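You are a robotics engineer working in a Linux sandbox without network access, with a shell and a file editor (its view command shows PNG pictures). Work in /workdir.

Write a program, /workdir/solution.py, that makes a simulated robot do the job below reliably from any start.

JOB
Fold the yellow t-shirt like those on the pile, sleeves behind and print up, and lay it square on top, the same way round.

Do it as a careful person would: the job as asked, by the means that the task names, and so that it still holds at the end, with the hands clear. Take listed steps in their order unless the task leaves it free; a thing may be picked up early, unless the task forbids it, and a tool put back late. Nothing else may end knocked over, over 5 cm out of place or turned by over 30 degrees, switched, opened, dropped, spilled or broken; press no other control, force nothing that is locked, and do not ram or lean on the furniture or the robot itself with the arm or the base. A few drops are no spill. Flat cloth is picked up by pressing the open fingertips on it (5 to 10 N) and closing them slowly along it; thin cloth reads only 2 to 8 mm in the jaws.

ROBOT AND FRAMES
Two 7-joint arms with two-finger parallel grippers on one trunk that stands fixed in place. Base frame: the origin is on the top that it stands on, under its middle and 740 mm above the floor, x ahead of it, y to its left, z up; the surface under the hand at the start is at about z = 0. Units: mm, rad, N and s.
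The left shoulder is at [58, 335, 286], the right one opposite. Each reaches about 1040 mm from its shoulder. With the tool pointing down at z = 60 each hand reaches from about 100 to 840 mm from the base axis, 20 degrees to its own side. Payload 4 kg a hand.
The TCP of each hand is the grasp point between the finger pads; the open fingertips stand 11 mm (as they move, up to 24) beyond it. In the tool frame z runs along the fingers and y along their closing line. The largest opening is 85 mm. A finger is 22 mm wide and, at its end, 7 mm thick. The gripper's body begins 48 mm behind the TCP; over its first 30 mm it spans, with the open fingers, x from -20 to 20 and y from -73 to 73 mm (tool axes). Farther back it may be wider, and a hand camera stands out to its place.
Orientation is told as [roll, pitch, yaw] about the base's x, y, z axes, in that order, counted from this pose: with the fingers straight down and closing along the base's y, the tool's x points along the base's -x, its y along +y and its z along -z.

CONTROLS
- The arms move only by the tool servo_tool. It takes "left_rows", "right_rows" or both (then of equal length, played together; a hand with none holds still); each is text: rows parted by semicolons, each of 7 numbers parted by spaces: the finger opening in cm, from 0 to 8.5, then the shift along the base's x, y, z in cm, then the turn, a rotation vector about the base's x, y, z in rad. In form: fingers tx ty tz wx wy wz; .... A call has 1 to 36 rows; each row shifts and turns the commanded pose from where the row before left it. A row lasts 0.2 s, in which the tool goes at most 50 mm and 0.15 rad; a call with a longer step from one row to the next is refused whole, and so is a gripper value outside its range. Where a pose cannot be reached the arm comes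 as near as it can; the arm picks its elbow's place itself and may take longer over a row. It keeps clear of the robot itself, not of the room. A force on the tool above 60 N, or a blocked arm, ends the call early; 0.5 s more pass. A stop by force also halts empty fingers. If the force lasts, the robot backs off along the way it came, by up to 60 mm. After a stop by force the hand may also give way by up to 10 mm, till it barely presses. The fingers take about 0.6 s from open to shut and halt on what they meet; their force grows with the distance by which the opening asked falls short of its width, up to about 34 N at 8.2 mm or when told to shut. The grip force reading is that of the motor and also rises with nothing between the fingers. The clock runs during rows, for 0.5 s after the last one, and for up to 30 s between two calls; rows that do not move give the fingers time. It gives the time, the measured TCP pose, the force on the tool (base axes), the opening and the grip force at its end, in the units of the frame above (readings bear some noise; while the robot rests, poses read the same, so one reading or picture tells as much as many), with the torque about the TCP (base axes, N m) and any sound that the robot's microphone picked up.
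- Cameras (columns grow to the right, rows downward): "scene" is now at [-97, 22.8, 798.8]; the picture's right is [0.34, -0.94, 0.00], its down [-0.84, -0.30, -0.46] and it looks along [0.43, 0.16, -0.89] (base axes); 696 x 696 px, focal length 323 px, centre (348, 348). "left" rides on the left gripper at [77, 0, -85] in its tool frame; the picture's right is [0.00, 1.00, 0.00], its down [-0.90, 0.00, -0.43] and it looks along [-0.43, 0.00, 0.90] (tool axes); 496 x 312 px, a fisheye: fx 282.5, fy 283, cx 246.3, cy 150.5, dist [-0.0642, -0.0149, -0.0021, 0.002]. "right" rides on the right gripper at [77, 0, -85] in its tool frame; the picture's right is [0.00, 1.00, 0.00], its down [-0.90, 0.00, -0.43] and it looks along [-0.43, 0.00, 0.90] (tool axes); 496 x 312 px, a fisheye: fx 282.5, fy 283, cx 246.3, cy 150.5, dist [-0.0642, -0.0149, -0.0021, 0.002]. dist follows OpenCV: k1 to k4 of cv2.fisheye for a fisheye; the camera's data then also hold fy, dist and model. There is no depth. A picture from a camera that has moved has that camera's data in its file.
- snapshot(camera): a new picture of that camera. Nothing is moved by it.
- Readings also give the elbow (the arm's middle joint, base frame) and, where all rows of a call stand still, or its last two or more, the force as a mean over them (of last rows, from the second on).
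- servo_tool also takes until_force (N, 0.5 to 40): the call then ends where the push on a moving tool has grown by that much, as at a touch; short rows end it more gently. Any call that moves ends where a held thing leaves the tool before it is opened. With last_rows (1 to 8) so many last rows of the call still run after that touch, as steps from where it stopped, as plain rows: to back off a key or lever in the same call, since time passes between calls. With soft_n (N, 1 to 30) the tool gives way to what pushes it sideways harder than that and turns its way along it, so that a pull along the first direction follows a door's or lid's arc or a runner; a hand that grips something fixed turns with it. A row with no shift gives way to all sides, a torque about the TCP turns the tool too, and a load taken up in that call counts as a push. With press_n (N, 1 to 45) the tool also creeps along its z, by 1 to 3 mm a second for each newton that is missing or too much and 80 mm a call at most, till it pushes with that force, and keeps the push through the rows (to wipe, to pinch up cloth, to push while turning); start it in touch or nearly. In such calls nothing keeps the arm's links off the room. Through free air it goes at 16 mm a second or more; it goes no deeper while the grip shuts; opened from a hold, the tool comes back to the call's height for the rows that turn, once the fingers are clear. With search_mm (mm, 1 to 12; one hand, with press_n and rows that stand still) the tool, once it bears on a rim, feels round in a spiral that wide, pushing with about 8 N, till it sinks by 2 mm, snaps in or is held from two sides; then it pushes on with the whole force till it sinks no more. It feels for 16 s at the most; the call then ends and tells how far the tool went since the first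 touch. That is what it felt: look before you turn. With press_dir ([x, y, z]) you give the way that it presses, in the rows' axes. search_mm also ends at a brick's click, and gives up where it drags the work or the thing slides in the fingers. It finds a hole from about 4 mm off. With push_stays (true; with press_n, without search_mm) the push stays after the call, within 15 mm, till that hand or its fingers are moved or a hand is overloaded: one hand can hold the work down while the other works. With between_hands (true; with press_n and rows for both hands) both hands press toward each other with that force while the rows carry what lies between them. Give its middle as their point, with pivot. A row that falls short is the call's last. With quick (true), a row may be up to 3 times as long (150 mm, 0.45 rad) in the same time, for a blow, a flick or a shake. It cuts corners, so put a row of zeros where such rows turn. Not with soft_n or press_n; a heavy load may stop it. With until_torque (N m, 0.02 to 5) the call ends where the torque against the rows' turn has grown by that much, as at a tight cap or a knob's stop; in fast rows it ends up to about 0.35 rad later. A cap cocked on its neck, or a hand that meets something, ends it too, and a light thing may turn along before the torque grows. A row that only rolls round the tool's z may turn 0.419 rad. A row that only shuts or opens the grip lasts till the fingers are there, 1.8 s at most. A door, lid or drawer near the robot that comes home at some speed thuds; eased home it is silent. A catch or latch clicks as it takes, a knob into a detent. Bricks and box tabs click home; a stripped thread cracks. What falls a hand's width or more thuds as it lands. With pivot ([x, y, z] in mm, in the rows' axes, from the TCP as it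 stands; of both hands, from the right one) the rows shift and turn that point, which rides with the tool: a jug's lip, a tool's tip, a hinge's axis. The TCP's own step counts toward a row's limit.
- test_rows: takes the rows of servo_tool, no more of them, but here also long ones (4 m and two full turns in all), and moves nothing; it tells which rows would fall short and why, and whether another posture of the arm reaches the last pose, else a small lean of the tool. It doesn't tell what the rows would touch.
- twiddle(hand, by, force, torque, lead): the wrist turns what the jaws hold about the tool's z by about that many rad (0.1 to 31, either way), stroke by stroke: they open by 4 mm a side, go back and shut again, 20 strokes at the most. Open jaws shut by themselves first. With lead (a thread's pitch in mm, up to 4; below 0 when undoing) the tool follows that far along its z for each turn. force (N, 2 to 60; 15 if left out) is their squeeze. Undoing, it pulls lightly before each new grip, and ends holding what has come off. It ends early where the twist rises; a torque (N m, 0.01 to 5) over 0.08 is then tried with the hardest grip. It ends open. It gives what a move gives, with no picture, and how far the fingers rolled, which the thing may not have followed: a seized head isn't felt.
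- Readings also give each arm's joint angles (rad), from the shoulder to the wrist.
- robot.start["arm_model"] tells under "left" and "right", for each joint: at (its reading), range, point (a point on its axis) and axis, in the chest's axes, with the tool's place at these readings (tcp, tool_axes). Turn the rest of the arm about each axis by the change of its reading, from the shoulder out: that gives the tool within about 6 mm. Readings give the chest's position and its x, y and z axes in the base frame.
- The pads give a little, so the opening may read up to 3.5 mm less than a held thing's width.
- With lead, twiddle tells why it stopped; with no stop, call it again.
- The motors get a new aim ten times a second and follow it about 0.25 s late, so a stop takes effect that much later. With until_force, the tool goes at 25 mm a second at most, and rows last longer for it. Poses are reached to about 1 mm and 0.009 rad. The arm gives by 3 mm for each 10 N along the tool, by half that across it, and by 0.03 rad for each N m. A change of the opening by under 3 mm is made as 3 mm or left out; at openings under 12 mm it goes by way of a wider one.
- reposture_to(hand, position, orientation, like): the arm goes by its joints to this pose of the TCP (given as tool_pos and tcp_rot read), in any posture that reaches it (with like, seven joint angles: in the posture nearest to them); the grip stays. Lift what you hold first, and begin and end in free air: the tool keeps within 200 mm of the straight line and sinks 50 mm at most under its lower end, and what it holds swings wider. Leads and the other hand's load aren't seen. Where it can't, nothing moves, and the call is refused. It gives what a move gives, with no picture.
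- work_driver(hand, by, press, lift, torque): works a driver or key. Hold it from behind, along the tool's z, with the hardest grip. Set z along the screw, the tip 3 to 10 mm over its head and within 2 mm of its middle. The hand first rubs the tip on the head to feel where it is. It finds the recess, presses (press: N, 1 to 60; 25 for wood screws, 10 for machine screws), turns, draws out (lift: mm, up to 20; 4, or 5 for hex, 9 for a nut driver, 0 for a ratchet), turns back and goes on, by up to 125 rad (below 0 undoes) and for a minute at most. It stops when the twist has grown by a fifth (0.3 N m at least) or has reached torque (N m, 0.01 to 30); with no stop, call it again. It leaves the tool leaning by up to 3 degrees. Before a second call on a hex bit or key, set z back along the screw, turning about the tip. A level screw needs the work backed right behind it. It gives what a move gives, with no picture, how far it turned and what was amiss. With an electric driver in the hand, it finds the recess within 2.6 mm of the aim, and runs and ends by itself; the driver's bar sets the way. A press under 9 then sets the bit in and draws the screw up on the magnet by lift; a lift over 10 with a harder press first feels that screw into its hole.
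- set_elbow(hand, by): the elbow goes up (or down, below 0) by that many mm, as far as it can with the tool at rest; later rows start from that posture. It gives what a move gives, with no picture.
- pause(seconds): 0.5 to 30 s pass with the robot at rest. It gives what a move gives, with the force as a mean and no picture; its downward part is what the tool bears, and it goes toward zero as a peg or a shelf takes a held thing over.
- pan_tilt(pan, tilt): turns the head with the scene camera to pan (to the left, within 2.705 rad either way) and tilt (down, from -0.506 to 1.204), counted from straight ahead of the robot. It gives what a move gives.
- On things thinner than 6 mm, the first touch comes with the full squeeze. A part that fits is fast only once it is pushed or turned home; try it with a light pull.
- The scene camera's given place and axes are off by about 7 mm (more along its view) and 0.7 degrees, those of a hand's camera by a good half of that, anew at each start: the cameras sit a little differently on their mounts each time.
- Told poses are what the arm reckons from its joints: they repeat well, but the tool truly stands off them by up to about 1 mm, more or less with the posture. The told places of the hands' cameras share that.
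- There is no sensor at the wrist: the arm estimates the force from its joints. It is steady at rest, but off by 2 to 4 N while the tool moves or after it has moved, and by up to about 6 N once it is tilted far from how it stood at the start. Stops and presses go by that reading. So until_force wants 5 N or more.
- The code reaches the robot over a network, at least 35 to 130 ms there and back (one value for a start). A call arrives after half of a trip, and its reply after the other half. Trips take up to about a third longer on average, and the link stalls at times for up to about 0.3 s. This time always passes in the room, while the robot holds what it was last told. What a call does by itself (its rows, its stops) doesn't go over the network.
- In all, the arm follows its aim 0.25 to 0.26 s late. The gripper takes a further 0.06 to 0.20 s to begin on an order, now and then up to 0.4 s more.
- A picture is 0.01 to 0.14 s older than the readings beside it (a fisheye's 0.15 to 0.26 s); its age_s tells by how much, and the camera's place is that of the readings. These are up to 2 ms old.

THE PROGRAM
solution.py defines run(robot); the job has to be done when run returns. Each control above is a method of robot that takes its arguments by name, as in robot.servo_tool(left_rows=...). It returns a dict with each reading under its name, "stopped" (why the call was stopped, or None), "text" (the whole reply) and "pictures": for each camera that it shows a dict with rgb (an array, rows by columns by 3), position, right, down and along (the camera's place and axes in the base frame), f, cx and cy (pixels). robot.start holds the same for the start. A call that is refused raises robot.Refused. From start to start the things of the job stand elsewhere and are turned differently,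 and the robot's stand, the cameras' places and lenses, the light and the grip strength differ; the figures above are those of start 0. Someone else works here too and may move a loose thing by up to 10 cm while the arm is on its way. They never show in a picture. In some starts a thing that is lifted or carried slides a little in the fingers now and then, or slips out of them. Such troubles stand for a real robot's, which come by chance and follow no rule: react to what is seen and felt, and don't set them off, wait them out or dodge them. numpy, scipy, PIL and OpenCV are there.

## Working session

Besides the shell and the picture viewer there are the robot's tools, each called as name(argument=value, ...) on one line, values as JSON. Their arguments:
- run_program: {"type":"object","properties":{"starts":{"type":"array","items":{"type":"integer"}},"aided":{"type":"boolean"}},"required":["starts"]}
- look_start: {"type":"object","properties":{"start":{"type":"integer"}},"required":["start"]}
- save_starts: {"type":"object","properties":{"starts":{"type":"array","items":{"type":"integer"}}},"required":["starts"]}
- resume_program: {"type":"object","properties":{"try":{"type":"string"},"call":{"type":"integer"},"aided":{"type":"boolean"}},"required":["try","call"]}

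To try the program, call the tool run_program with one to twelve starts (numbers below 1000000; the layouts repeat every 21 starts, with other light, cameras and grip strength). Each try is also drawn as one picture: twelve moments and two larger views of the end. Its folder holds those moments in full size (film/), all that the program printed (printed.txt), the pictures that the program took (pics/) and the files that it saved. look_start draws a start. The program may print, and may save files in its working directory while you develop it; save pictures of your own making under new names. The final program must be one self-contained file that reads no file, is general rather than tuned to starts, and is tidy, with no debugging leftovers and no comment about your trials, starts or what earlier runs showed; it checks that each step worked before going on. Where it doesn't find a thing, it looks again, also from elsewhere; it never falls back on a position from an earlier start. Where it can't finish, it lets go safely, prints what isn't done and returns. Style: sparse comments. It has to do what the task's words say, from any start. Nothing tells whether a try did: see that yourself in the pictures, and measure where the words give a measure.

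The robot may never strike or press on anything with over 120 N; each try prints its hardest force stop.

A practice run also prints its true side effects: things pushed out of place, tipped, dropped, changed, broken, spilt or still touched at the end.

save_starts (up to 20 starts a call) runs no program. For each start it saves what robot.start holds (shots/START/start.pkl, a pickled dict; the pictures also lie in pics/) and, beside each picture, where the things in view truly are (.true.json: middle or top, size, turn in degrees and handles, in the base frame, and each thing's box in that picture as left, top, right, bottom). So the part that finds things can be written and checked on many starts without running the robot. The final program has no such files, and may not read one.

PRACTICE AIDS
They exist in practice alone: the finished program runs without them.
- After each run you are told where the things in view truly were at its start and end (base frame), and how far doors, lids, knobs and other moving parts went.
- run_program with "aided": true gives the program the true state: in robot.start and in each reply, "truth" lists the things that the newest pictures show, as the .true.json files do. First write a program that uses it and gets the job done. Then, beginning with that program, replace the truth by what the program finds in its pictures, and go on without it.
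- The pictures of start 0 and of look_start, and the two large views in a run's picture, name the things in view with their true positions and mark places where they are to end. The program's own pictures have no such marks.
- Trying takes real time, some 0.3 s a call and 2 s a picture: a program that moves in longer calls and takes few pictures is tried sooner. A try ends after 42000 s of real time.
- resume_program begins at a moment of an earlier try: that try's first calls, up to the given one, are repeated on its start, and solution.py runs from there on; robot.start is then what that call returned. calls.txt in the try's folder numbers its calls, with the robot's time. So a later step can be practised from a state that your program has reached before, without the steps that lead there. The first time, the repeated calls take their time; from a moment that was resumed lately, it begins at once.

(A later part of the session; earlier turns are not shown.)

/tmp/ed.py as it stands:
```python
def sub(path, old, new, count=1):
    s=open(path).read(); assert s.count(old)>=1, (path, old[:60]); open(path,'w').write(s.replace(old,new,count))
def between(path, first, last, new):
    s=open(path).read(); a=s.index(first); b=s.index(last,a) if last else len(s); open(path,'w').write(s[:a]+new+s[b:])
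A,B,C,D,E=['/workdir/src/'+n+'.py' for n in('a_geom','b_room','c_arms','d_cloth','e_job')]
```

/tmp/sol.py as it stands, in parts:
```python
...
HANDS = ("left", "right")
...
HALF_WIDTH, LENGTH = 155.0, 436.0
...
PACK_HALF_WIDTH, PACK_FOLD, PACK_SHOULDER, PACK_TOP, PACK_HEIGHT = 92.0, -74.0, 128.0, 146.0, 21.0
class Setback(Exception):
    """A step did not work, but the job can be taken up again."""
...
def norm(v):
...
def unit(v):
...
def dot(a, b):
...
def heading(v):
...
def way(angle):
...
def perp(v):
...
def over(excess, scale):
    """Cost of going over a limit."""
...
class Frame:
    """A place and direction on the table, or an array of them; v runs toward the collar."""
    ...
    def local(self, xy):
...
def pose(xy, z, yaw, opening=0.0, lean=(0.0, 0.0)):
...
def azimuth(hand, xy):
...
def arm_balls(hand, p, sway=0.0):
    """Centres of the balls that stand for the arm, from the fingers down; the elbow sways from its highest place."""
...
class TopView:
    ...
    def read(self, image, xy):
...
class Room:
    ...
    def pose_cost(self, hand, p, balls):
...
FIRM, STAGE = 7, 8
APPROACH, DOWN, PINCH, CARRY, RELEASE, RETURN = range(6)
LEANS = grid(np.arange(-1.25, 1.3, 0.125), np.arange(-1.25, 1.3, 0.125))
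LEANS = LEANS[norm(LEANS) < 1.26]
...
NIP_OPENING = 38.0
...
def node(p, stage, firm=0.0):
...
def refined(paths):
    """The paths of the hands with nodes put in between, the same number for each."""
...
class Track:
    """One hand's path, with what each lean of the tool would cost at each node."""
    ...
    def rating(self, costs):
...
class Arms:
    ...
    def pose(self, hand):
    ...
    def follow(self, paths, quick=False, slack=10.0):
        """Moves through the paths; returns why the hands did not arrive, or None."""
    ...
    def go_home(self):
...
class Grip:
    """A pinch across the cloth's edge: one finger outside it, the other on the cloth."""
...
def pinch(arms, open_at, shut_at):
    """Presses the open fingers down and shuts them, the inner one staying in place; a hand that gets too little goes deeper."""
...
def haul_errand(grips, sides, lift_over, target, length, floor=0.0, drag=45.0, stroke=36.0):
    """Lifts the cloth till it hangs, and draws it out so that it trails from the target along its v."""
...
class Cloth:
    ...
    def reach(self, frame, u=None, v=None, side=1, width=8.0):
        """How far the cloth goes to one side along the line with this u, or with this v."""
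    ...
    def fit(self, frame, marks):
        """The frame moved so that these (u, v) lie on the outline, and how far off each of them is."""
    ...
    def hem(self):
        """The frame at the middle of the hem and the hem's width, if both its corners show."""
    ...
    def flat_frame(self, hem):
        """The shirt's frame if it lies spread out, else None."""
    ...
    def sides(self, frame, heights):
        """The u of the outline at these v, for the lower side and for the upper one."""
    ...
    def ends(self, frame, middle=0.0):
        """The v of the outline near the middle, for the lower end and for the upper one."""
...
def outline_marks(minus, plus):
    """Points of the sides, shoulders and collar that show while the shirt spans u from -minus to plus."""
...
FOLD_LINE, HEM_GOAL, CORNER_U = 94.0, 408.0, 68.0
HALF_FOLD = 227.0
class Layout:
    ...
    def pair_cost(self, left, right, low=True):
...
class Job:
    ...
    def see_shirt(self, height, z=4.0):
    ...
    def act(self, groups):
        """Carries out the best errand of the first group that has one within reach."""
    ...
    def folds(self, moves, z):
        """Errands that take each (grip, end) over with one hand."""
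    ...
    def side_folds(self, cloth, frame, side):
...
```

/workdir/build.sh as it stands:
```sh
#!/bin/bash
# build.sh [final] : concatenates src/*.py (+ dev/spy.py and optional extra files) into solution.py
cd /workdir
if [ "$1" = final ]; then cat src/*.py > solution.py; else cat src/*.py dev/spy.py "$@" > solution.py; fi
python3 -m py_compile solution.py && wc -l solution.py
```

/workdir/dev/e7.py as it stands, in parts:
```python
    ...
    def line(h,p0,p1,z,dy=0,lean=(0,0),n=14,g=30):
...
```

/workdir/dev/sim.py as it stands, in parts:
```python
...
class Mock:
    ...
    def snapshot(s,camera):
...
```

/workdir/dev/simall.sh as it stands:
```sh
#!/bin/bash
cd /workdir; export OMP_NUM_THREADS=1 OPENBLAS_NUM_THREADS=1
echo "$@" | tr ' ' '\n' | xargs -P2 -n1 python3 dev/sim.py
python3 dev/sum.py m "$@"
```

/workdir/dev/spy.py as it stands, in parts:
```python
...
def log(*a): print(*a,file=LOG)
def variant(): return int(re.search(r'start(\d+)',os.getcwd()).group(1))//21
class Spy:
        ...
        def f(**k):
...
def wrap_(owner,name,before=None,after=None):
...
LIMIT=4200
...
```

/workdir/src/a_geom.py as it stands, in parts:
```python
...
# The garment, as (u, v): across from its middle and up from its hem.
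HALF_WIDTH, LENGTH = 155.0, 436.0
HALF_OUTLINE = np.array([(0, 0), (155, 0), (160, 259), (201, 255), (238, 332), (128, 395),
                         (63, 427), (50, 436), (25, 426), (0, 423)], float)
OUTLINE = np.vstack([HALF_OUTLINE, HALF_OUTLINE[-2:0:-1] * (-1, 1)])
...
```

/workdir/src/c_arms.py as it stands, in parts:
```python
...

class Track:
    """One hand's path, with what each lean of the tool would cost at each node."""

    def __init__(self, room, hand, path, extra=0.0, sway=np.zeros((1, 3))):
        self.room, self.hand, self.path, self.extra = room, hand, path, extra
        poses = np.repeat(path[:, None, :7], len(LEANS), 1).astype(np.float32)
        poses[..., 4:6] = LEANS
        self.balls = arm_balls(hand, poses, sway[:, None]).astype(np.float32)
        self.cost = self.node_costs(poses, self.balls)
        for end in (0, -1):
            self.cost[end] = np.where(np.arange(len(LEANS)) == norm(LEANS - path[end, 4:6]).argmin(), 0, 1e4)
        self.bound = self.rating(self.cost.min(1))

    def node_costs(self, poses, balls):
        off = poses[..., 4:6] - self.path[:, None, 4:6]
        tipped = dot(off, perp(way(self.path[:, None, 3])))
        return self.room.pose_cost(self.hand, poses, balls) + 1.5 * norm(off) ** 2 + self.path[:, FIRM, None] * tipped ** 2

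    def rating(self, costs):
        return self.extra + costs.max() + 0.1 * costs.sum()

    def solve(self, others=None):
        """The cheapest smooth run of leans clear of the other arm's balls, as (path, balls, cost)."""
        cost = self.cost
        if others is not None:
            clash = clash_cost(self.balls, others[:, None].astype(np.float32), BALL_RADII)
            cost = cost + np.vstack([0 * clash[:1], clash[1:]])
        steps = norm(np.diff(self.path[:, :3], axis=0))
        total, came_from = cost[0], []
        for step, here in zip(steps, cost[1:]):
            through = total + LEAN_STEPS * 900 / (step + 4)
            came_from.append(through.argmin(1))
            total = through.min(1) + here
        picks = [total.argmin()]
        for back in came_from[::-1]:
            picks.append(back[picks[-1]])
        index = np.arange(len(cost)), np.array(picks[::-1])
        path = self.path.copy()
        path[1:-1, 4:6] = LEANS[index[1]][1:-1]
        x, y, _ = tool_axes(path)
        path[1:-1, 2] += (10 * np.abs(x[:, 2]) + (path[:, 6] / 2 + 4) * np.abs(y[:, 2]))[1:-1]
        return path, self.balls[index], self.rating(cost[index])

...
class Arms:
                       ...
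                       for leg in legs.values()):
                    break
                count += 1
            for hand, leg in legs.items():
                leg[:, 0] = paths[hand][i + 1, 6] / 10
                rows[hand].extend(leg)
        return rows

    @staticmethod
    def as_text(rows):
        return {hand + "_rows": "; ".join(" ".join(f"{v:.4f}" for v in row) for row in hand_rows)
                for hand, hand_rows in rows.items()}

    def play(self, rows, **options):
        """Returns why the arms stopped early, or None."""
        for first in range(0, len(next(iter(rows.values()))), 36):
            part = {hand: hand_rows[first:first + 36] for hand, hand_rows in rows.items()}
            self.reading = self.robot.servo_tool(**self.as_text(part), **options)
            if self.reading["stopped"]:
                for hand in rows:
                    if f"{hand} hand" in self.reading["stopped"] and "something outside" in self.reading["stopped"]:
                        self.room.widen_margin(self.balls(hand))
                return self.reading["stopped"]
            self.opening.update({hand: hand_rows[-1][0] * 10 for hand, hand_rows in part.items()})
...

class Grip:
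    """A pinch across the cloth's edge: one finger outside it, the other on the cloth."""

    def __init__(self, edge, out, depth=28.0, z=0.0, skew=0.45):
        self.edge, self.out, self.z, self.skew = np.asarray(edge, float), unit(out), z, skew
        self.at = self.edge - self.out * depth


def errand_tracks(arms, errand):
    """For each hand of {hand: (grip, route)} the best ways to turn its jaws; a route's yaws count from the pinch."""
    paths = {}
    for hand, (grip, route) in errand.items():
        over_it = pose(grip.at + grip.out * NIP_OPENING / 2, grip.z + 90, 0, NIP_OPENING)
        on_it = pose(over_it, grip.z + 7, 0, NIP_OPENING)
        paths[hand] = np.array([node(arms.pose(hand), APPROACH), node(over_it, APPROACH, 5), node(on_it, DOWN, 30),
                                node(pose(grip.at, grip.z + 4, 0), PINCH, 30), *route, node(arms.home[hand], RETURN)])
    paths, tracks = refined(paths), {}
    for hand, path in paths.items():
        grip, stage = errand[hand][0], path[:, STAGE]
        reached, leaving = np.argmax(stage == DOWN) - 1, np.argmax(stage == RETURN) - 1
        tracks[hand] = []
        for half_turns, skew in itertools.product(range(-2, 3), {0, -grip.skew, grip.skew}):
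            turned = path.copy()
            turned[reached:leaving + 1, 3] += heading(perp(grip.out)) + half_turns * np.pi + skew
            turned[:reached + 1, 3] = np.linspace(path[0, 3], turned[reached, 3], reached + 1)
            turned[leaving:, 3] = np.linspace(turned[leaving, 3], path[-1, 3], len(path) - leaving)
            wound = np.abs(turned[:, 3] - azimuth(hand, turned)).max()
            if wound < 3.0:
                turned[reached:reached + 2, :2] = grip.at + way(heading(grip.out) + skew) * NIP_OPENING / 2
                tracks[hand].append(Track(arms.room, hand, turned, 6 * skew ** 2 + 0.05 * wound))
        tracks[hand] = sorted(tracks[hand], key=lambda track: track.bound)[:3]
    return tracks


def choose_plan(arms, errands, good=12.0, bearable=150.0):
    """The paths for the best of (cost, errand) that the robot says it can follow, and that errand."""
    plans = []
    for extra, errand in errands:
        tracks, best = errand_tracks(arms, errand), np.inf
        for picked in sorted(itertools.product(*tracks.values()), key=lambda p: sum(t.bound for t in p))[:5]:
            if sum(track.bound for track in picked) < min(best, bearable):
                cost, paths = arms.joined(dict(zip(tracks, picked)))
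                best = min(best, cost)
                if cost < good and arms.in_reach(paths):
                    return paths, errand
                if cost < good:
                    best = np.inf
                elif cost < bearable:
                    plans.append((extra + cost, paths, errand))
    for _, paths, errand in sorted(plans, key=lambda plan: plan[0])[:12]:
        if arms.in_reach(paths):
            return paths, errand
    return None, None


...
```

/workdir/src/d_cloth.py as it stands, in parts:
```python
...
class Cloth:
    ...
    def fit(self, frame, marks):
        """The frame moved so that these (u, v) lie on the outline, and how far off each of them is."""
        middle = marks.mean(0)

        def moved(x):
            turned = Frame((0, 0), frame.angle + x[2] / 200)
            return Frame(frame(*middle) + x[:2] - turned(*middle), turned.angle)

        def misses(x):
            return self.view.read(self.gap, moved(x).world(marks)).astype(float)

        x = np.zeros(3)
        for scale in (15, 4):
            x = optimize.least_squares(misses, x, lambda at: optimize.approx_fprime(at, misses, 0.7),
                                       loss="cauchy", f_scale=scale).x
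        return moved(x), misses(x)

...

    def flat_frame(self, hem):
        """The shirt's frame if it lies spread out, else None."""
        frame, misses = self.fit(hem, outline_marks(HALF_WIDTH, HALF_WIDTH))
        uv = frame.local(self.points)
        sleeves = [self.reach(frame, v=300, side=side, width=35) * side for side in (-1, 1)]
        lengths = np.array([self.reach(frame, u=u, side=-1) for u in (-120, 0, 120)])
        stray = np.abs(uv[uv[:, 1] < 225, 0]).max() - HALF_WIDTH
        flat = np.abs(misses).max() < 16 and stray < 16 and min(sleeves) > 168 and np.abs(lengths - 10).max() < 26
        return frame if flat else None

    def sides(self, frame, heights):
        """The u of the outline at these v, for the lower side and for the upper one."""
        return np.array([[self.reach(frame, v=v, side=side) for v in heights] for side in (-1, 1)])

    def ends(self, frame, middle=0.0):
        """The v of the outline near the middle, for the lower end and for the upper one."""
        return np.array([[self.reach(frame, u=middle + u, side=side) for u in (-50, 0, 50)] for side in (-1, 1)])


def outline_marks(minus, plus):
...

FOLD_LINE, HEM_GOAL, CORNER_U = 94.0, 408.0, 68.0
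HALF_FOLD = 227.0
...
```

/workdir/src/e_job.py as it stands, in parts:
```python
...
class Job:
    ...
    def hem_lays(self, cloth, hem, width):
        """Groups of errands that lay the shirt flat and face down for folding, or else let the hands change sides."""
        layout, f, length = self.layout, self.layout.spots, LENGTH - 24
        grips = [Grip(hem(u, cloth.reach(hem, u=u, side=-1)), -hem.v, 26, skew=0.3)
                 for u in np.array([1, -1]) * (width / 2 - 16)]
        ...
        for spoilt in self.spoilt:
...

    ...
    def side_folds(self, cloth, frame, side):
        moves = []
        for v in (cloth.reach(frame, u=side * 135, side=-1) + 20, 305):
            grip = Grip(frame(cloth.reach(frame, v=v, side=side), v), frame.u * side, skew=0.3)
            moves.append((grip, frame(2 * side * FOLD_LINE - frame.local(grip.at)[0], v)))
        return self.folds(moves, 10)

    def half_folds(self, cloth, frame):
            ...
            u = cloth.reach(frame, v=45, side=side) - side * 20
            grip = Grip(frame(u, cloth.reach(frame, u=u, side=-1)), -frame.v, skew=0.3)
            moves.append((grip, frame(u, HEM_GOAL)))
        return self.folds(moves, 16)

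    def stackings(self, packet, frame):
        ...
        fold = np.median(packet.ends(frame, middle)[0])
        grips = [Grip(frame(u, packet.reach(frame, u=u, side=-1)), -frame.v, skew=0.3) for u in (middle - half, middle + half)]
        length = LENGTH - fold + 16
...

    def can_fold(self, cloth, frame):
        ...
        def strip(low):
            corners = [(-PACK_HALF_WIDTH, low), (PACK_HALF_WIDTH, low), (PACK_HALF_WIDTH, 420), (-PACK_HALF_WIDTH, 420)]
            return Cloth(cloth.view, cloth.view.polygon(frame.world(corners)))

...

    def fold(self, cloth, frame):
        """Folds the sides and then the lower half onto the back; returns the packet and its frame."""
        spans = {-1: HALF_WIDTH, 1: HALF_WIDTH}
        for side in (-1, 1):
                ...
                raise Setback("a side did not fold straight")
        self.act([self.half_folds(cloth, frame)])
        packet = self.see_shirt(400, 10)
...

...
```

View /workdir/v/a.png

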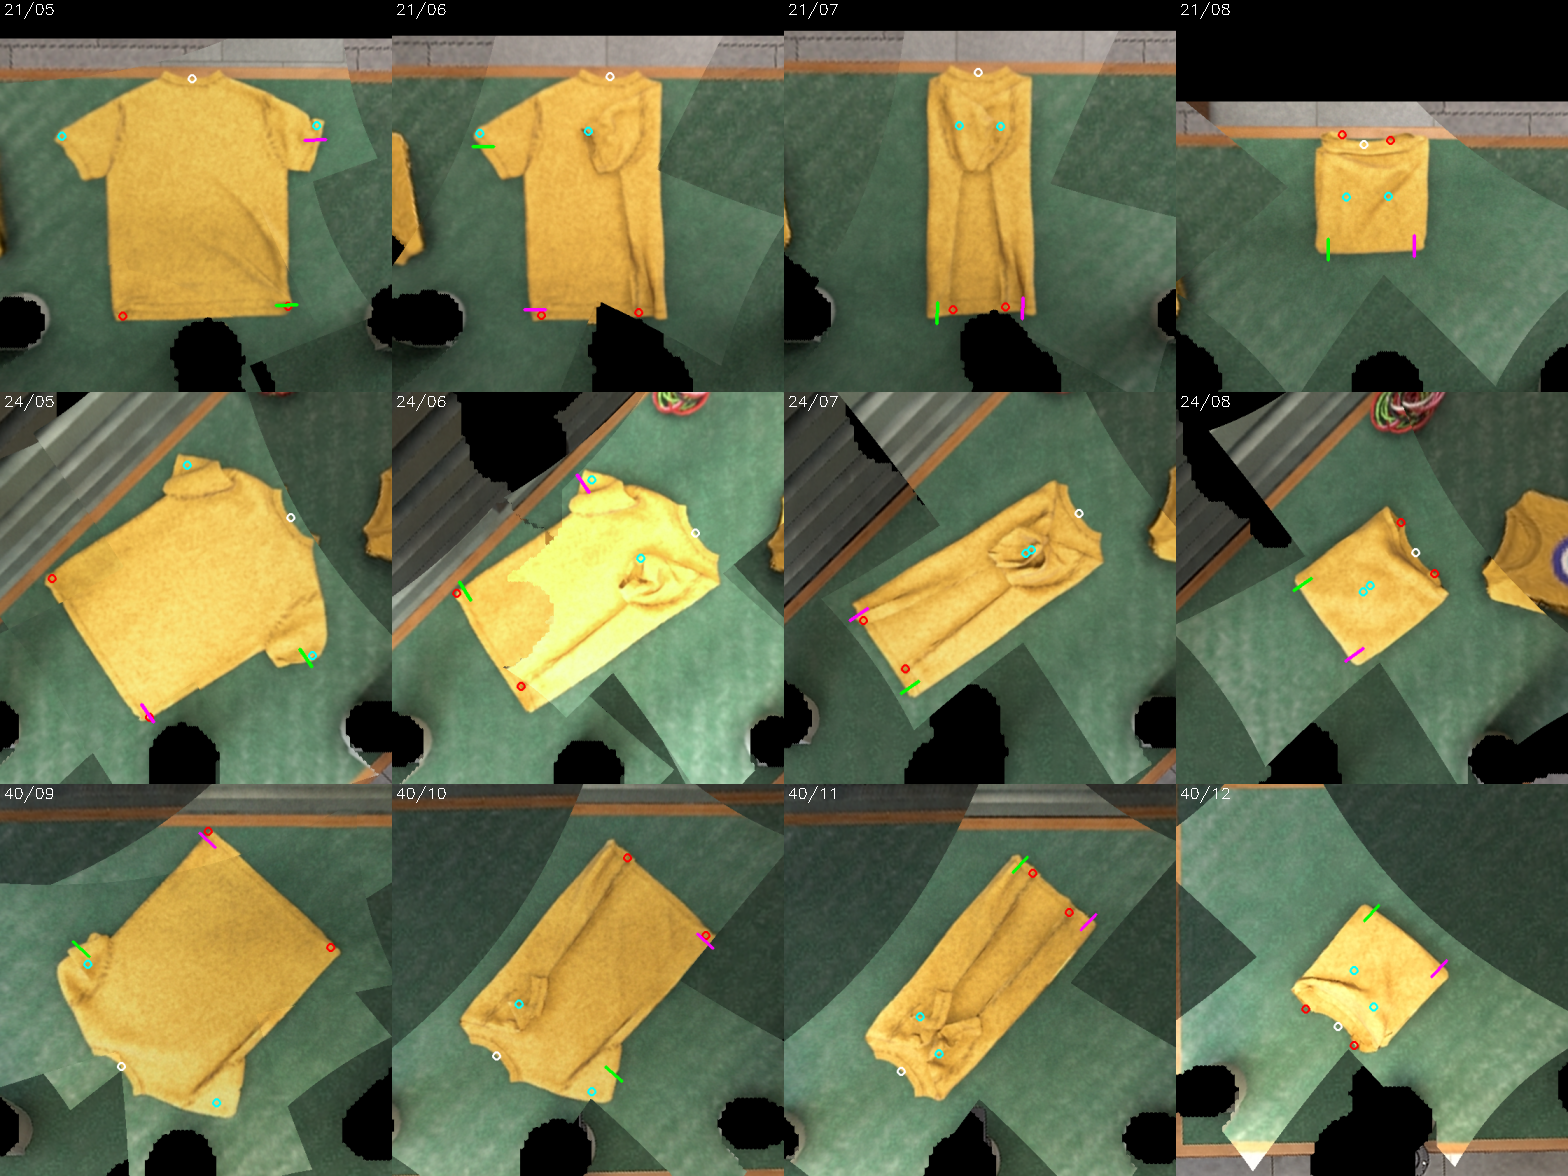

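```bash
cd /workdir && python3 - <<'E'
exec(open('/tmp/ed.py').read())
sub(A,'''HALF_WIDTH, LENGTH = 155.0, 436.0
HALF_OUTLINE = np.array([(0, 0), (155, 0), (160, 259), (201, 255), (238, 332), (128, 395),
                         (63, 427), (50, 436), (25, 426), (0, 423)], float)''','''HALF_WIDTH, LENGTH = 158.0, 436.0
HALF_OUTLINE = np.array([(0, 0), (158, 0), (163, 259), (201, 255), (238, 332), (128, 400),
                         (63, 427), (50, 435), (25, 427), (0, 425)], float)''')
between(C,'class Track:','    def rating(','''class Track:
    """One hand's path, with what each lean of the tool would cost at each node."""

    def __init__(self, room, hand, path, extra=0.0, sway=np.zeros((1, 3))):
        self.room, self.hand, self.path, self.extra = room, hand, path, extra
        self.poses = np.repeat(path[:, None, :7], len(LEANS), 1).astype(np.float32)
        # In a pinch both fingertips have to bear, so the tool leans only about the jaws' closing line.
        closing = perp(way(path[:, None, 3])) * np.isin(path[:, STAGE], (DOWN, PINCH))[:, None, None]
        tipped = dot(LEANS - path[:, None, 4:6], closing)
        self.poses[..., 4:6] = LEANS - closing * tipped[..., None]
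        self.balls = arm_balls(hand, self.poses, sway[:, None]).astype(np.float32)
        self.cost = self.node_costs(self.poses, self.balls) + over(np.abs(tipped) - 0.09, 0.05)
        for end in (0, -1):
            self.cost[end] = np.where(np.arange(len(LEANS)) == norm(LEANS - path[end, 4:6]).argmin(), 0, 1e4)
        self.bound = self.rating(self.cost.min(1))

    def node_costs(self, poses, balls):
        off = poses[..., 4:6] - self.path[:, None, 4:6]
        tipped = dot(off, perp(way(self.path[:, None, 3])))
        return self.room.pose_cost(self.hand, poses, balls) + 1.5 * norm(off) ** 2 + self.path[:, FIRM, None] * tipped ** 2

''')
sub(C,"path[1:-1, 4:6] = LEANS[index[1]][1:-1]","path[1:-1, 4:6] = self.poses[index][1:-1, 4:6]")
between(C,'class Grip:','def choose_plan','''class Grip:
    """A pinch across the cloth's edge: one finger outside it, the other on the cloth. Strictness is the cost of a skew."""

    def __init__(self, edge, out, depth=28.0, z=0.0, strictness=2.0, tip=0.0):
        self.edge, self.out, self.z, self.strictness, self.tip = np.asarray(edge, float), unit(out), z, strictness, tip
        self.at = self.edge - self.out * depth


def errand_tracks(arms, errand):
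    """For each hand of {hand: (grip, route)} the best ways to turn its jaws; a route's yaws count from the pinch."""
    paths = {}
    for hand, (grip, route) in errand.items():
        over_it = pose(grip.at + grip.out * NIP_OPENING / 2, grip.z + 90, 0, NIP_OPENING)
        on_it = pose(over_it, grip.z + 7, 0, NIP_OPENING, -grip.out * grip.tip)
        paths[hand] = np.array([node(arms.pose(hand), APPROACH), node(over_it, APPROACH, 5), node(on_it, DOWN),
                                node(pose(grip.at, grip.z + 4, 0, 0, on_it[4:6]), PINCH), *route, node(arms.home[hand], RETURN)])
    paths, tracks = refined(paths), {}
    for hand, path in paths.items():
        grip, stage = errand[hand][0], path[:, STAGE]
        reached, leaving = np.argmax(stage == DOWN) - 1, np.argmax(stage == RETURN) - 1
        tracks[hand] = []
        for skew, half_turns in itertools.product((0, -0.35, 0.35, -0.75, 0.75, -1.15, 1.15, -1.57, 1.57), range(-2, 3)):
            extra = grip.strictness * (abs(skew) + skew ** 2)
            if len(tracks[hand]) == 4 and extra > tracks[hand][2].bound:
                break
            turned = path.copy()
            turned[reached:leaving + 1, 3] += heading(perp(grip.out)) + half_turns * np.pi + skew
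            turned[:reached + 1, 3] = np.linspace(path[0, 3], turned[reached, 3], reached + 1)
            turned[leaving:, 3] = np.linspace(turned[leaving, 3], path[-1, 3], len(path) - leaving)
            wound = np.abs(turned[:, 3] - azimuth(hand, turned)).max()
            if wound < 3.0:
                turned[reached:reached + 2, :2] = grip.at + way(heading(grip.out) + skew) * NIP_OPENING / 2
                tracks[hand].append(Track(arms.room, hand, turned, extra + 0.05 * wound))
                tracks[hand] = sorted(tracks[hand], key=lambda track: track.bound)[:4]
    return tracks


''')
sub(C,"key=lambda p: sum(t.bound for t in p))[:5]:","key=lambda p: sum(t.bound for t in p))[:6]:")
sub(D,'''        x = np.zeros(3)
        for scale in (15, 4):
            x = optimize.least_squares(misses, x, lambda at: optimize.approx_fprime(at, misses, 0.7),
                                       loss="cauchy", f_scale=scale).x
''','''        x = optimize.least_squares(misses, np.zeros(3), lambda at: optimize.approx_fprime(at, misses, 0.7),
                                   loss="soft_l1", f_scale=5).x
''')
between(D,'    def flat_frame(','    def sides(','''    def flat_frame(self, hem):
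        """The shirt's frame if it lies spread out, else None."""
        frame, misses = self.fit(hem, outline_marks(HALF_WIDTH, HALF_WIDTH))
        uv = frame.local(self.points)
        sleeves = [self.reach(frame, v=300, side=side, width=35) * side for side in (-1, 1)]
        lengths = np.array([self.reach(frame, u=u, side=-1) for u in (-120, 0, 120)])
        stray = np.abs(uv[uv[:, 1] < 200, 0]).max() - HALF_WIDTH
        flat = np.abs(misses).max() < 14 and stray < 18 and min(sleeves) > 168 and np.abs(lengths).max() < 20
        return frame if flat else None

    def strip_frame(self, frame):
        """The frame moved onto the middle line between two long creases."""
        heights = np.arange(40, 390, 40)
        for _ in range(2):
            slope, offset = np.polyfit(heights, self.sides(frame, heights).mean(0), 1)
            frame = Frame(frame(offset, 0), frame.angle + np.arctan(slope))
        return Frame(frame(0, np.median(self.ends(frame)[1]) - LENGTH + 3), frame.angle)

''')
sub(D,'''FOLD_LINE, HEM_GOAL, CORNER_U = 94.0, 408.0, 68.0''','''HEM_LINE, SLEEVE_LINE, HEM_GOAL, CORNER_U = 80.0, 86.0, 408.0, 62.0''')
sub(E,"-hem.v, 26, skew=0.3)","-hem.v, 26, strictness=4)")
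sub(E,'''        for v in (cloth.reach(frame, u=side * 135, side=-1) + 20, 305):
            grip = Grip(frame(cloth.reach(frame, v=v, side=side), v), frame.u * side, skew=0.3)
            moves.append((grip, frame(2 * side * FOLD_LINE - frame.local(grip.at)[0], v)))''','''        for v, line in ((cloth.reach(frame, u=side * 135, side=-1) + 20, HEM_LINE), (305, SLEEVE_LINE)):
            grip = Grip(frame(cloth.reach(frame, v=v, side=side), v), frame.u * side, strictness=4)
            moves.append((grip, frame(2 * side * line - frame.local(grip.at)[0], v)))''')
sub(E,"-frame.v, skew=0.3)\n            moves","-frame.v, strictness=6)\n            moves")
sub(E,"-frame.v, skew=0.3) for u in (middle - half, middle + half)]","-frame.v, strictness=10)\n                 for u in (middle - half, middle + half)]")
sub(E,'''corners = [(-PACK_HALF_WIDTH, low), (PACK_HALF_WIDTH, low), (PACK_HALF_WIDTH, 420), (-PACK_HALF_WIDTH, 420)]''','''corners = [(-HEM_LINE, low), (HEM_LINE, low), (SLEEVE_LINE, 420), (-SLEEVE_LINE, 420)]''')
between(E,'        spans = {-1: HALF_WIDTH','        self.act([self.half_folds','''        self.act([self.side_folds(cloth, frame, -1)])
        cloth = self.see_shirt(450)
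        frame, _ = cloth.fit(frame, outline_marks(SLEEVE_LINE, HALF_WIDTH))
        self.check_crease(cloth, frame, -1)
        self.act([self.side_folds(cloth, frame, 1)])
        cloth = self.see_shirt(450)
        frame = cloth.strip_frame(frame)
        self.check_crease(cloth, frame, 1)
''')
sub(E,'''    def fold(self, cloth, frame):''','''    @staticmethod
    def check_crease(cloth, frame, side):
        heights = np.arange(40, 390, 40)
        misses = side * cloth.sides(frame, heights)[int(side > 0)] - np.interp(heights, (20, 305), (HEM_LINE, SLEEVE_LINE))
        if np.sort(np.abs(misses))[-2] > 17:
            raise Setback("a side did not fold straight")

    def fold(self, cloth, frame):''')
E
python3 dev/flat.py runs/018_start36/0[5-9]_shirt.pkl runs/018_start36/1[0-2]_shirt.pkl runs/018_start37/0[5-8]_shirt.pkl runs/018_start25/0[5-9]_shirt.pkl runs/018_start21/05_shirt.pkl runs/018_start24/05_shirt.pkl runs/018_start26/09_shirt.pkl runs/018_start40/09_shirt.pkl runs/018_start30/{09,17}_shirt.pkl  runs/018_start33/{05,17}_shirt.pkl
```

```text
018_start36/05_shirt.pkl dn no   w 309 miss -24..81 rms 20.4 sl [170. 172.] len [109. 119. 126.] stray 10
018_start36/06_shirt.pkl up FLAT w 322 miss -9..2 rms 3.6 sl [254. 214.] len [-11. -10.  -9.] stray 15
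018_start36/07_shirt.pkl dn FLAT w 319 miss -5..4 rms 2.2 sl [249. 255.] len [-14.  -9. -11.] stray 10
018_start36/08_shirt.pkl dn FLAT w 319 miss -8..4 rms 3.7 sl [216. 215.] len [ -6.  -8. -10.] stray 13
018_start36/09_shirt.pkl dn FLAT w 322 miss -8..5 rms 3.9 sl [222. 198.] len [ -9.  -8. -10.] stray 14
018_start36/10_shirt.pkl dn FLAT w 321 miss -9..4 rms 3.9 sl [222. 204.] len [ -5.  -8. -11.] stray 14
018_start36/11_shirt.pkl dn FLAT w 304 miss -12..3 rms 3.7 sl [224. 197.] len [ -0.  -7. -11.] stray 18
018_start36/12_shirt.pkl dn FLAT w 314 miss -8..8 rms 3.6 sl [197. 216.] len [-12.  -5. -13.] stray 11
018_start37/05_shirt.pkl dn no   w 313 miss -23..68 rms 18.1 sl [166. 161.] len [110. 112. 116.] stray 9
018_start37/06_shirt.pkl up FLAT w 315 miss -8..4 rms 2.8 sl [204. 199.] len [-11.  -6.  -6.] stray 11
018_start37/07_shirt.pkl dn no   w 299 miss -16..25 rms 8.8 sl [205. 167.] len [-2.  2. 13.] stray 4
018_start37/08_shirt.pkl dn no   w 316 miss -9..15 rms 6.4 sl [195. 174.] len [16. 20. 18.] stray 7
018_start25/05_shirt.pkl up no   w 301 miss -25..50 rms 15.5 sl [161. 165.] len [90. 92. 95.] stray 8
018_start25/06_shirt.pkl dn FLAT w 299 miss -7..10 rms 4.4 sl [178. 193.] len [-5. -8. -4.] stray 6
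018_start25/07_shirt.pkl dn FLAT w 301 miss -4..7 rms 2.8 sl [180. 190.] len [-4. -5. -8.] stray 6
018_start25/08_shirt.pkl dn FLAT w 301 miss -5..5 rms 2.4 sl [182. 190.] len [1. 3. 7.] stray 7
018_start25/09_shirt.pkl dn FLAT w 312 miss -6..5 rms 2.6 sl [185. 188.] len [ 0.  7. 18.] stray 8
018_start21/05_shirt.pkl dn FLAT w 310 miss -4..4 rms 2.3 sl [232. 248.] len [-7. -5. -3.] stray 10
018_start24/05_shirt.pkl dn FLAT w 308 miss -6..3 rms 2.5 sl [231. 208.] len [-3. -5. -7.] stray 10
018_start26/09_shirt.pkl dn FLAT w 317 miss -9..5 rms 2.6 sl [259. 228.] len [-11. -13. -13.] stray 12
018_start40/09_shirt.pkl dn FLAT w 318 miss -6..8 rms 2.9 sl [201. 207.] len [-6. -4. -3.] stray 9
018_start30/09_shirt.pkl dn FLAT w 303 miss -4..3 rms 1.9 sl [241. 239.] len [-6. -5. -7.] stray 8
018_start30/17_shirt.pkl dn FLAT w 310 miss -6..7 rms 3.1 sl [203. 190.] len [ 7. 17. 11.] stray 12
018_start33/05_shirt.pkl dn FLAT w 298 miss -6..6 rms 3.1 sl [226. 240.] len [ 8. 10.  7.] stray 3
018_start33/17_shirt.pkl dn FLAT w 307 miss -4..5 rms 2.1 sl [191. 227.] len [5. 5. 8.] stray 8
```

```bash
cd /workdir && python3 - <<'E'
exec(open('/tmp/ed.py').read())
sub(D,"stray < 18 and min(sleeves) > 168 and np.abs(lengths).max() < 20","stray < 20 and min(sleeves) > 168 and np.abs(lengths + 5).max() < 18")
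E
cat > dev/x3.py <<'E'

# ---- carry variants
VAR={2:dict(lines=(84,86),carry='split'),3:dict(lines=(76,85),carry='split'),4:dict(lines=(68,84),carry='split'),
     5:dict(lines=(80,86),carry='quick'),6:dict(lines=(84,88),carry='split',collar=1),7:dict(lines=(84,88),carry='split',thirds=1)}.get(variant(),{})
HEM_LINE,SLEEVE_LINE=VAR.get('lines',(HEM_LINE,SLEEVE_LINE)); LIMIT=2300
if VAR.get('collar'): HEM_GOAL=416.
log('VAR',VAR)
SN={'k':0}
def snap(arms,tag,cams=HANDS):
    SN['k']+=1
    for h in cams:
        p=arms.robot.snapshot(camera=h)['pictures'][h]; cv2.imwrite(f"s{SN['k']:02d}_{tag}_{h[0]}.png",p['rgb'][:,:,::-1])
    t=S['truth']
    if t:
        a,b=arms.pose('left')[:3],arms.pose('right')[:3]; m=(a+b)/2; f=Frame(m[:2],heading(perp(b[:2]-a[:2])))
        log('HANG',tag,f'bar {norm(a-b):.0f} z {m[2]:.0f}',*[np.r_[f.local(np.array(p[:2])),p[2]-m[2]].round().astype(int) for p in t['own_corners']+[t['neck']]])
_carry_out=carry_out
def carry_out(arms, paths):
    if not getattr(JOB[0],'on_pile',0): return _carry_out(arms,paths)
    def part(*stages): return {hand: path[1:][np.isin(path[1:, STAGE], stages)] for hand, path in paths.items()}
    arms.follow(part(APPROACH), quick=True); arms.follow(part(DOWN), slack=14)
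    pinch(arms, *({hand: path[-1] for hand, path in part(stage).items()} for stage in (DOWN, PINCH))); snap(arms,'shut')
    c=part(CARRY); z=c['left'][:,2]; high=np.flatnonzero(z>z.max()-9); n=len(z)
    def go(a,b,**k):
        if b>a: arms.follow({h:p[a:b] for h,p in c.items()},**k)
    if VAR['carry']=='quick':
        go(0,high[0]-1); snap(arms,'half'); go(high[0]-1,high[-1]+3,quick=True); snap(arms,'laid'); go(high[-1]+3,n)
    else:
        go(0,high[0]); snap(arms,'half'); go(high[0],high[0]+1); snap(arms,'hang',HANDS+('scene',)); go(high[0]+1,high[-1]+1); snap(arms,'over')
        go(high[-1]+1,high[-1]+3); snap(arms,'laid'); go(high[-1]+3,n)
    snap(arms,'end'); arms.follow(part(RELEASE)); arms.follow(part(RETURN), quick=True); arms.go_home()
JOB=[]
wrap_(Job,'take_bearings',before=lambda j:JOB.append(j))
if VAR.get('collar'):
    def stackings(self, packet, frame):
        pile, floor = self.room.pile, self.room.pile_top
        low, high = np.median(packet.sides(frame, (340, 360, 380)), 1)
        middle, half = (low + high) / 2, min((high - low) / 2 - 22,66)
        fold = np.median(packet.ends(frame, middle)[0]); tip=0.2 if 'start126' in os.getcwd() else 0.33
        grips = [Grip(frame(u, packet.reach(frame, u=u, side=1)), frame.v, 30, strictness=30, tip=tip) for u in (middle - half, middle + half)]
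        target = Frame(pile(0, PACK_TOP - 34), pile.angle + np.pi); errands = []
        for hands in itertools.permutations(HANDS):
            held, sides = dict(zip(hands, grips)), dict(zip(hands, (-1, 1)))
            cost = (self.layout.pair_cost(held["left"].at, held["right"].at) + self.layout.pair_cost(*(target(sides[hand] * half, 0) for hand in HANDS)))
            errands.append((cost, haul_errand(held, sides, frame(middle, 300), target, 410 - fold, floor, 14, 30)))
        return sorted(errands, key=lambda errand: errand[0])
    Job.stackings=stackings
if VAR.get('thirds'):
    _half=Job.half_folds
    def half_folds(self, cloth, frame):
        if S.get('dry'): return _half(self,cloth,frame)
        def moves(cloth,goal,depth):
            low=np.median(cloth.ends(frame)[0]); out=[]
            for side in (-1, 1):
                u = cloth.reach(frame, v=low+45, side=side) - side * 22
                grip = Grip(frame(u, cloth.reach(frame, u=u, side=-1)), -frame.v, strictness=6)
                out.append((grip, frame(u, goal(frame.local(grip.at)[1]))))
            return out
        self.act([self.folds(moves(cloth,lambda v:170,28),14)])
        cloth=self.see_shirt(450)
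        return self.folds(moves(cloth,lambda v:2*HALF_FOLD-v-10,28),20)
    Job.half_folds=half_folds
E
./build.sh dev/x3.py && dev/simall.sh 42 129 147 87 2>&1 | cut -c1-300; grep -h -E "Trace|Error|ROWWARN" /tmp/m_start{42,129,147,87}/log.txt | head
```

```text
1669 solution.py
42 t(0.3@120)0 T(3.3@-75)2 H(12.6@-0)2 [FFGS0 0 51 2 ]|F0 F0 G30 S2  R:09_end astray 11 out 1  t 154.8 real 68
129 t(0.8@135)1 T(4.3@-120)2 H(14.7@-60)4 [FFG21 0 36 13 ]|F12 F1 G6 16  R:09_end astray 9 out 11  t 138.6 real 121
147 t(0.3@120)0 T(3.3@-75)2 H(12.6@-0)2 [FFGS0 0 54 2 ]|F0 F0 29 W[left wall -60 joint 0 clash 13]7 S2  R:10_end astray 7 out 2  t 170.4 real 83
87 t(0.8@135)1 T(4.3@-120)2 H(14.7@-60)4 [FFGS21 0 41 7 ]|F12 F0 G5 S7  R:09_end astray 3 out 11  t 145.4 real 106
  ROWWARN left wall -60 joint 0 clash 13 [106.   75.   20.5  -1.6  -0.1  -0.   85. ]
```

```bash
cd /workdir && ls runs | tail -2 && ./build.sh dev/x3.py && dev/simall.sh 84 105 2>&1 | cut -c1-300; grep -h -E "Trace|Error|ROWWARN" /tmp/m_start{84,105}/log.txt | head -5; grep -E "^PLAN" /tmp/m_start84/log.txt | cut -c1-250
```

```text
018_start37
018_start40
1669 solution.py
84 t(0.3@120)0 T(3.3@-75)2 H(12.6@-0)2 [FFGS1 0 47 2 ]|F1 F0 G16 S2  R:09_end astray 9 out 2  t 150.5 real 76
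105 t(0.3@120)0 T(3.3@-75)2 H(12.6@-0)2 [FFGS0 0 43 2 ]|F0 F0 G27 W[left wall -49 joint 2 clash 9]S5  R:09_end astray 10 out 0  t 152.0 real 73
  ROWWARN left wall -49 joint 2 clash 9 [95.7 73.2  7.  -1.6  0.   0.  85. ]
  ROWWARN right wall -49 joint 1 clash 9 [ 94.6 -56.5   7.   -1.2  -0.   -0.   85. ]
  ROWWARN left wall -49 joint 1 clash 10 [98.8 73.2  7.  -1.6  0.   0.  85. ]
  ROWWARN right wall -49 joint 1 clash 10 [ 97.6 -55.5   7.   -1.2  -0.   -0.   85. ]
  ROWWARN left wall -84 joint 2 clash 10 [111.6  73.1  45.3  -1.6  -0.1  -0.1  85. ]
PLAN call 13 cpu 0.5 r [190.9 189.2] -> [ 459.5 -391.9] maxlean 0.25 pinchlean [0. 0.] costs [0.2]
PLAN call 25 cpu 16.3 r [ 460.6 -398.2] -> [ 459.6 -307.3] maxlean 0.28 pinchlean [0. 0.] l [249.9 -40.3] -> [  59.4 -196.5] maxlean 0.62 pinchlean [0. 0.] costs [100849.9 101166.  103521.2 100861.6 100016.7 101166.9     17.       2.3]
PLAN call 40 cpu 1.1 r [470.7  -4.3] -> [  98.4 -129.7] maxlean 0.35 pinchlean [0. 0.] l [205.3  69.9] -> [100.7 145.9] maxlean 0.52 pinchlean [0. 0.] costs [2.]
PLAN call 55 cpu 1.2 l [  88.3 -123.9] -> [88.9  3.2] maxlean 0.12 pinchlean [-0.1  0. ] r [ 376.3 -192.6] -> [377.3  37.4] maxlean 0.12 pinchlean [0. 0.] costs [0.7]
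PLAN call 56 cpu 1.1 r [ 90.8 137.6] -> [90.2 13.7] maxlean 0.18 pinchlean [-0.1  0. ] l [378.1 205.1] -> [377.1 -24.4] maxlean 0.12 pinchlean [0. 0.] costs [0.4]
PLAN call 57 cpu 2.7 r [100.1 -41.8] -> [480.  -43.5] maxlean 0.18 pinchlean [-0.  0.] l [100.1  55.7] -> [480.4  54. ] maxlean 0.28 pinchlean [0. 0.] costs [ 60.1 116.5  47.1]
PLAN call 58 cpu 1.2 r [326.3 -43.5] -> [351.  404.8] maxlean 0.62 pinchlean [0.  0.2] l [328.8  56.3] -> [335.4 503.4] maxlean 0.25 pinchlean [-0.  -0.2] costs [1.9]
PLAN call 59 cpu 1.3 l [  88.3 -123.9] -> [88.9  3.2] maxlean 0.12 pinchlean [-0.1  0. ] r [ 376.3 -192.6] -> [377.3  37.4] maxlean 0.12 pinchlean [0. 0.] costs [0.7]
PLAN call 71 cpu 1.1 r [ 92.  138.8] -> [91.  16.8] maxlean 0.18 pinchlean [-0.1  0. ] l [378.4 203.9] -> [376.5 -21.1] maxlean 0.12 pinchlean [0. 0.] costs [0.4]
PLAN call 82 cpu 9.0 r [ 97.5 -48. ] -> [477.  -52.7] maxlean 0.12 pinchlean [-0.  0.] l [98.8 67.1] -> [478.5  62.4] maxlean 0.12 pinchlean [0. 0.] costs [ 41.8  52.5  92.6  15.9  47.   79.3  99.5 120.8  25.5  82.1  58.3  46.2]
PLAN call 98 cpu 1.1 r [315.1 -47.2] -> [355.9 400.6] maxlean 0.62 pinchlean [0.  0.1] l [317.6  61.3] -> [339.9 507.8] maxlean 0.25 pinchlean [-0.  -0.2] costs [1.9]
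```

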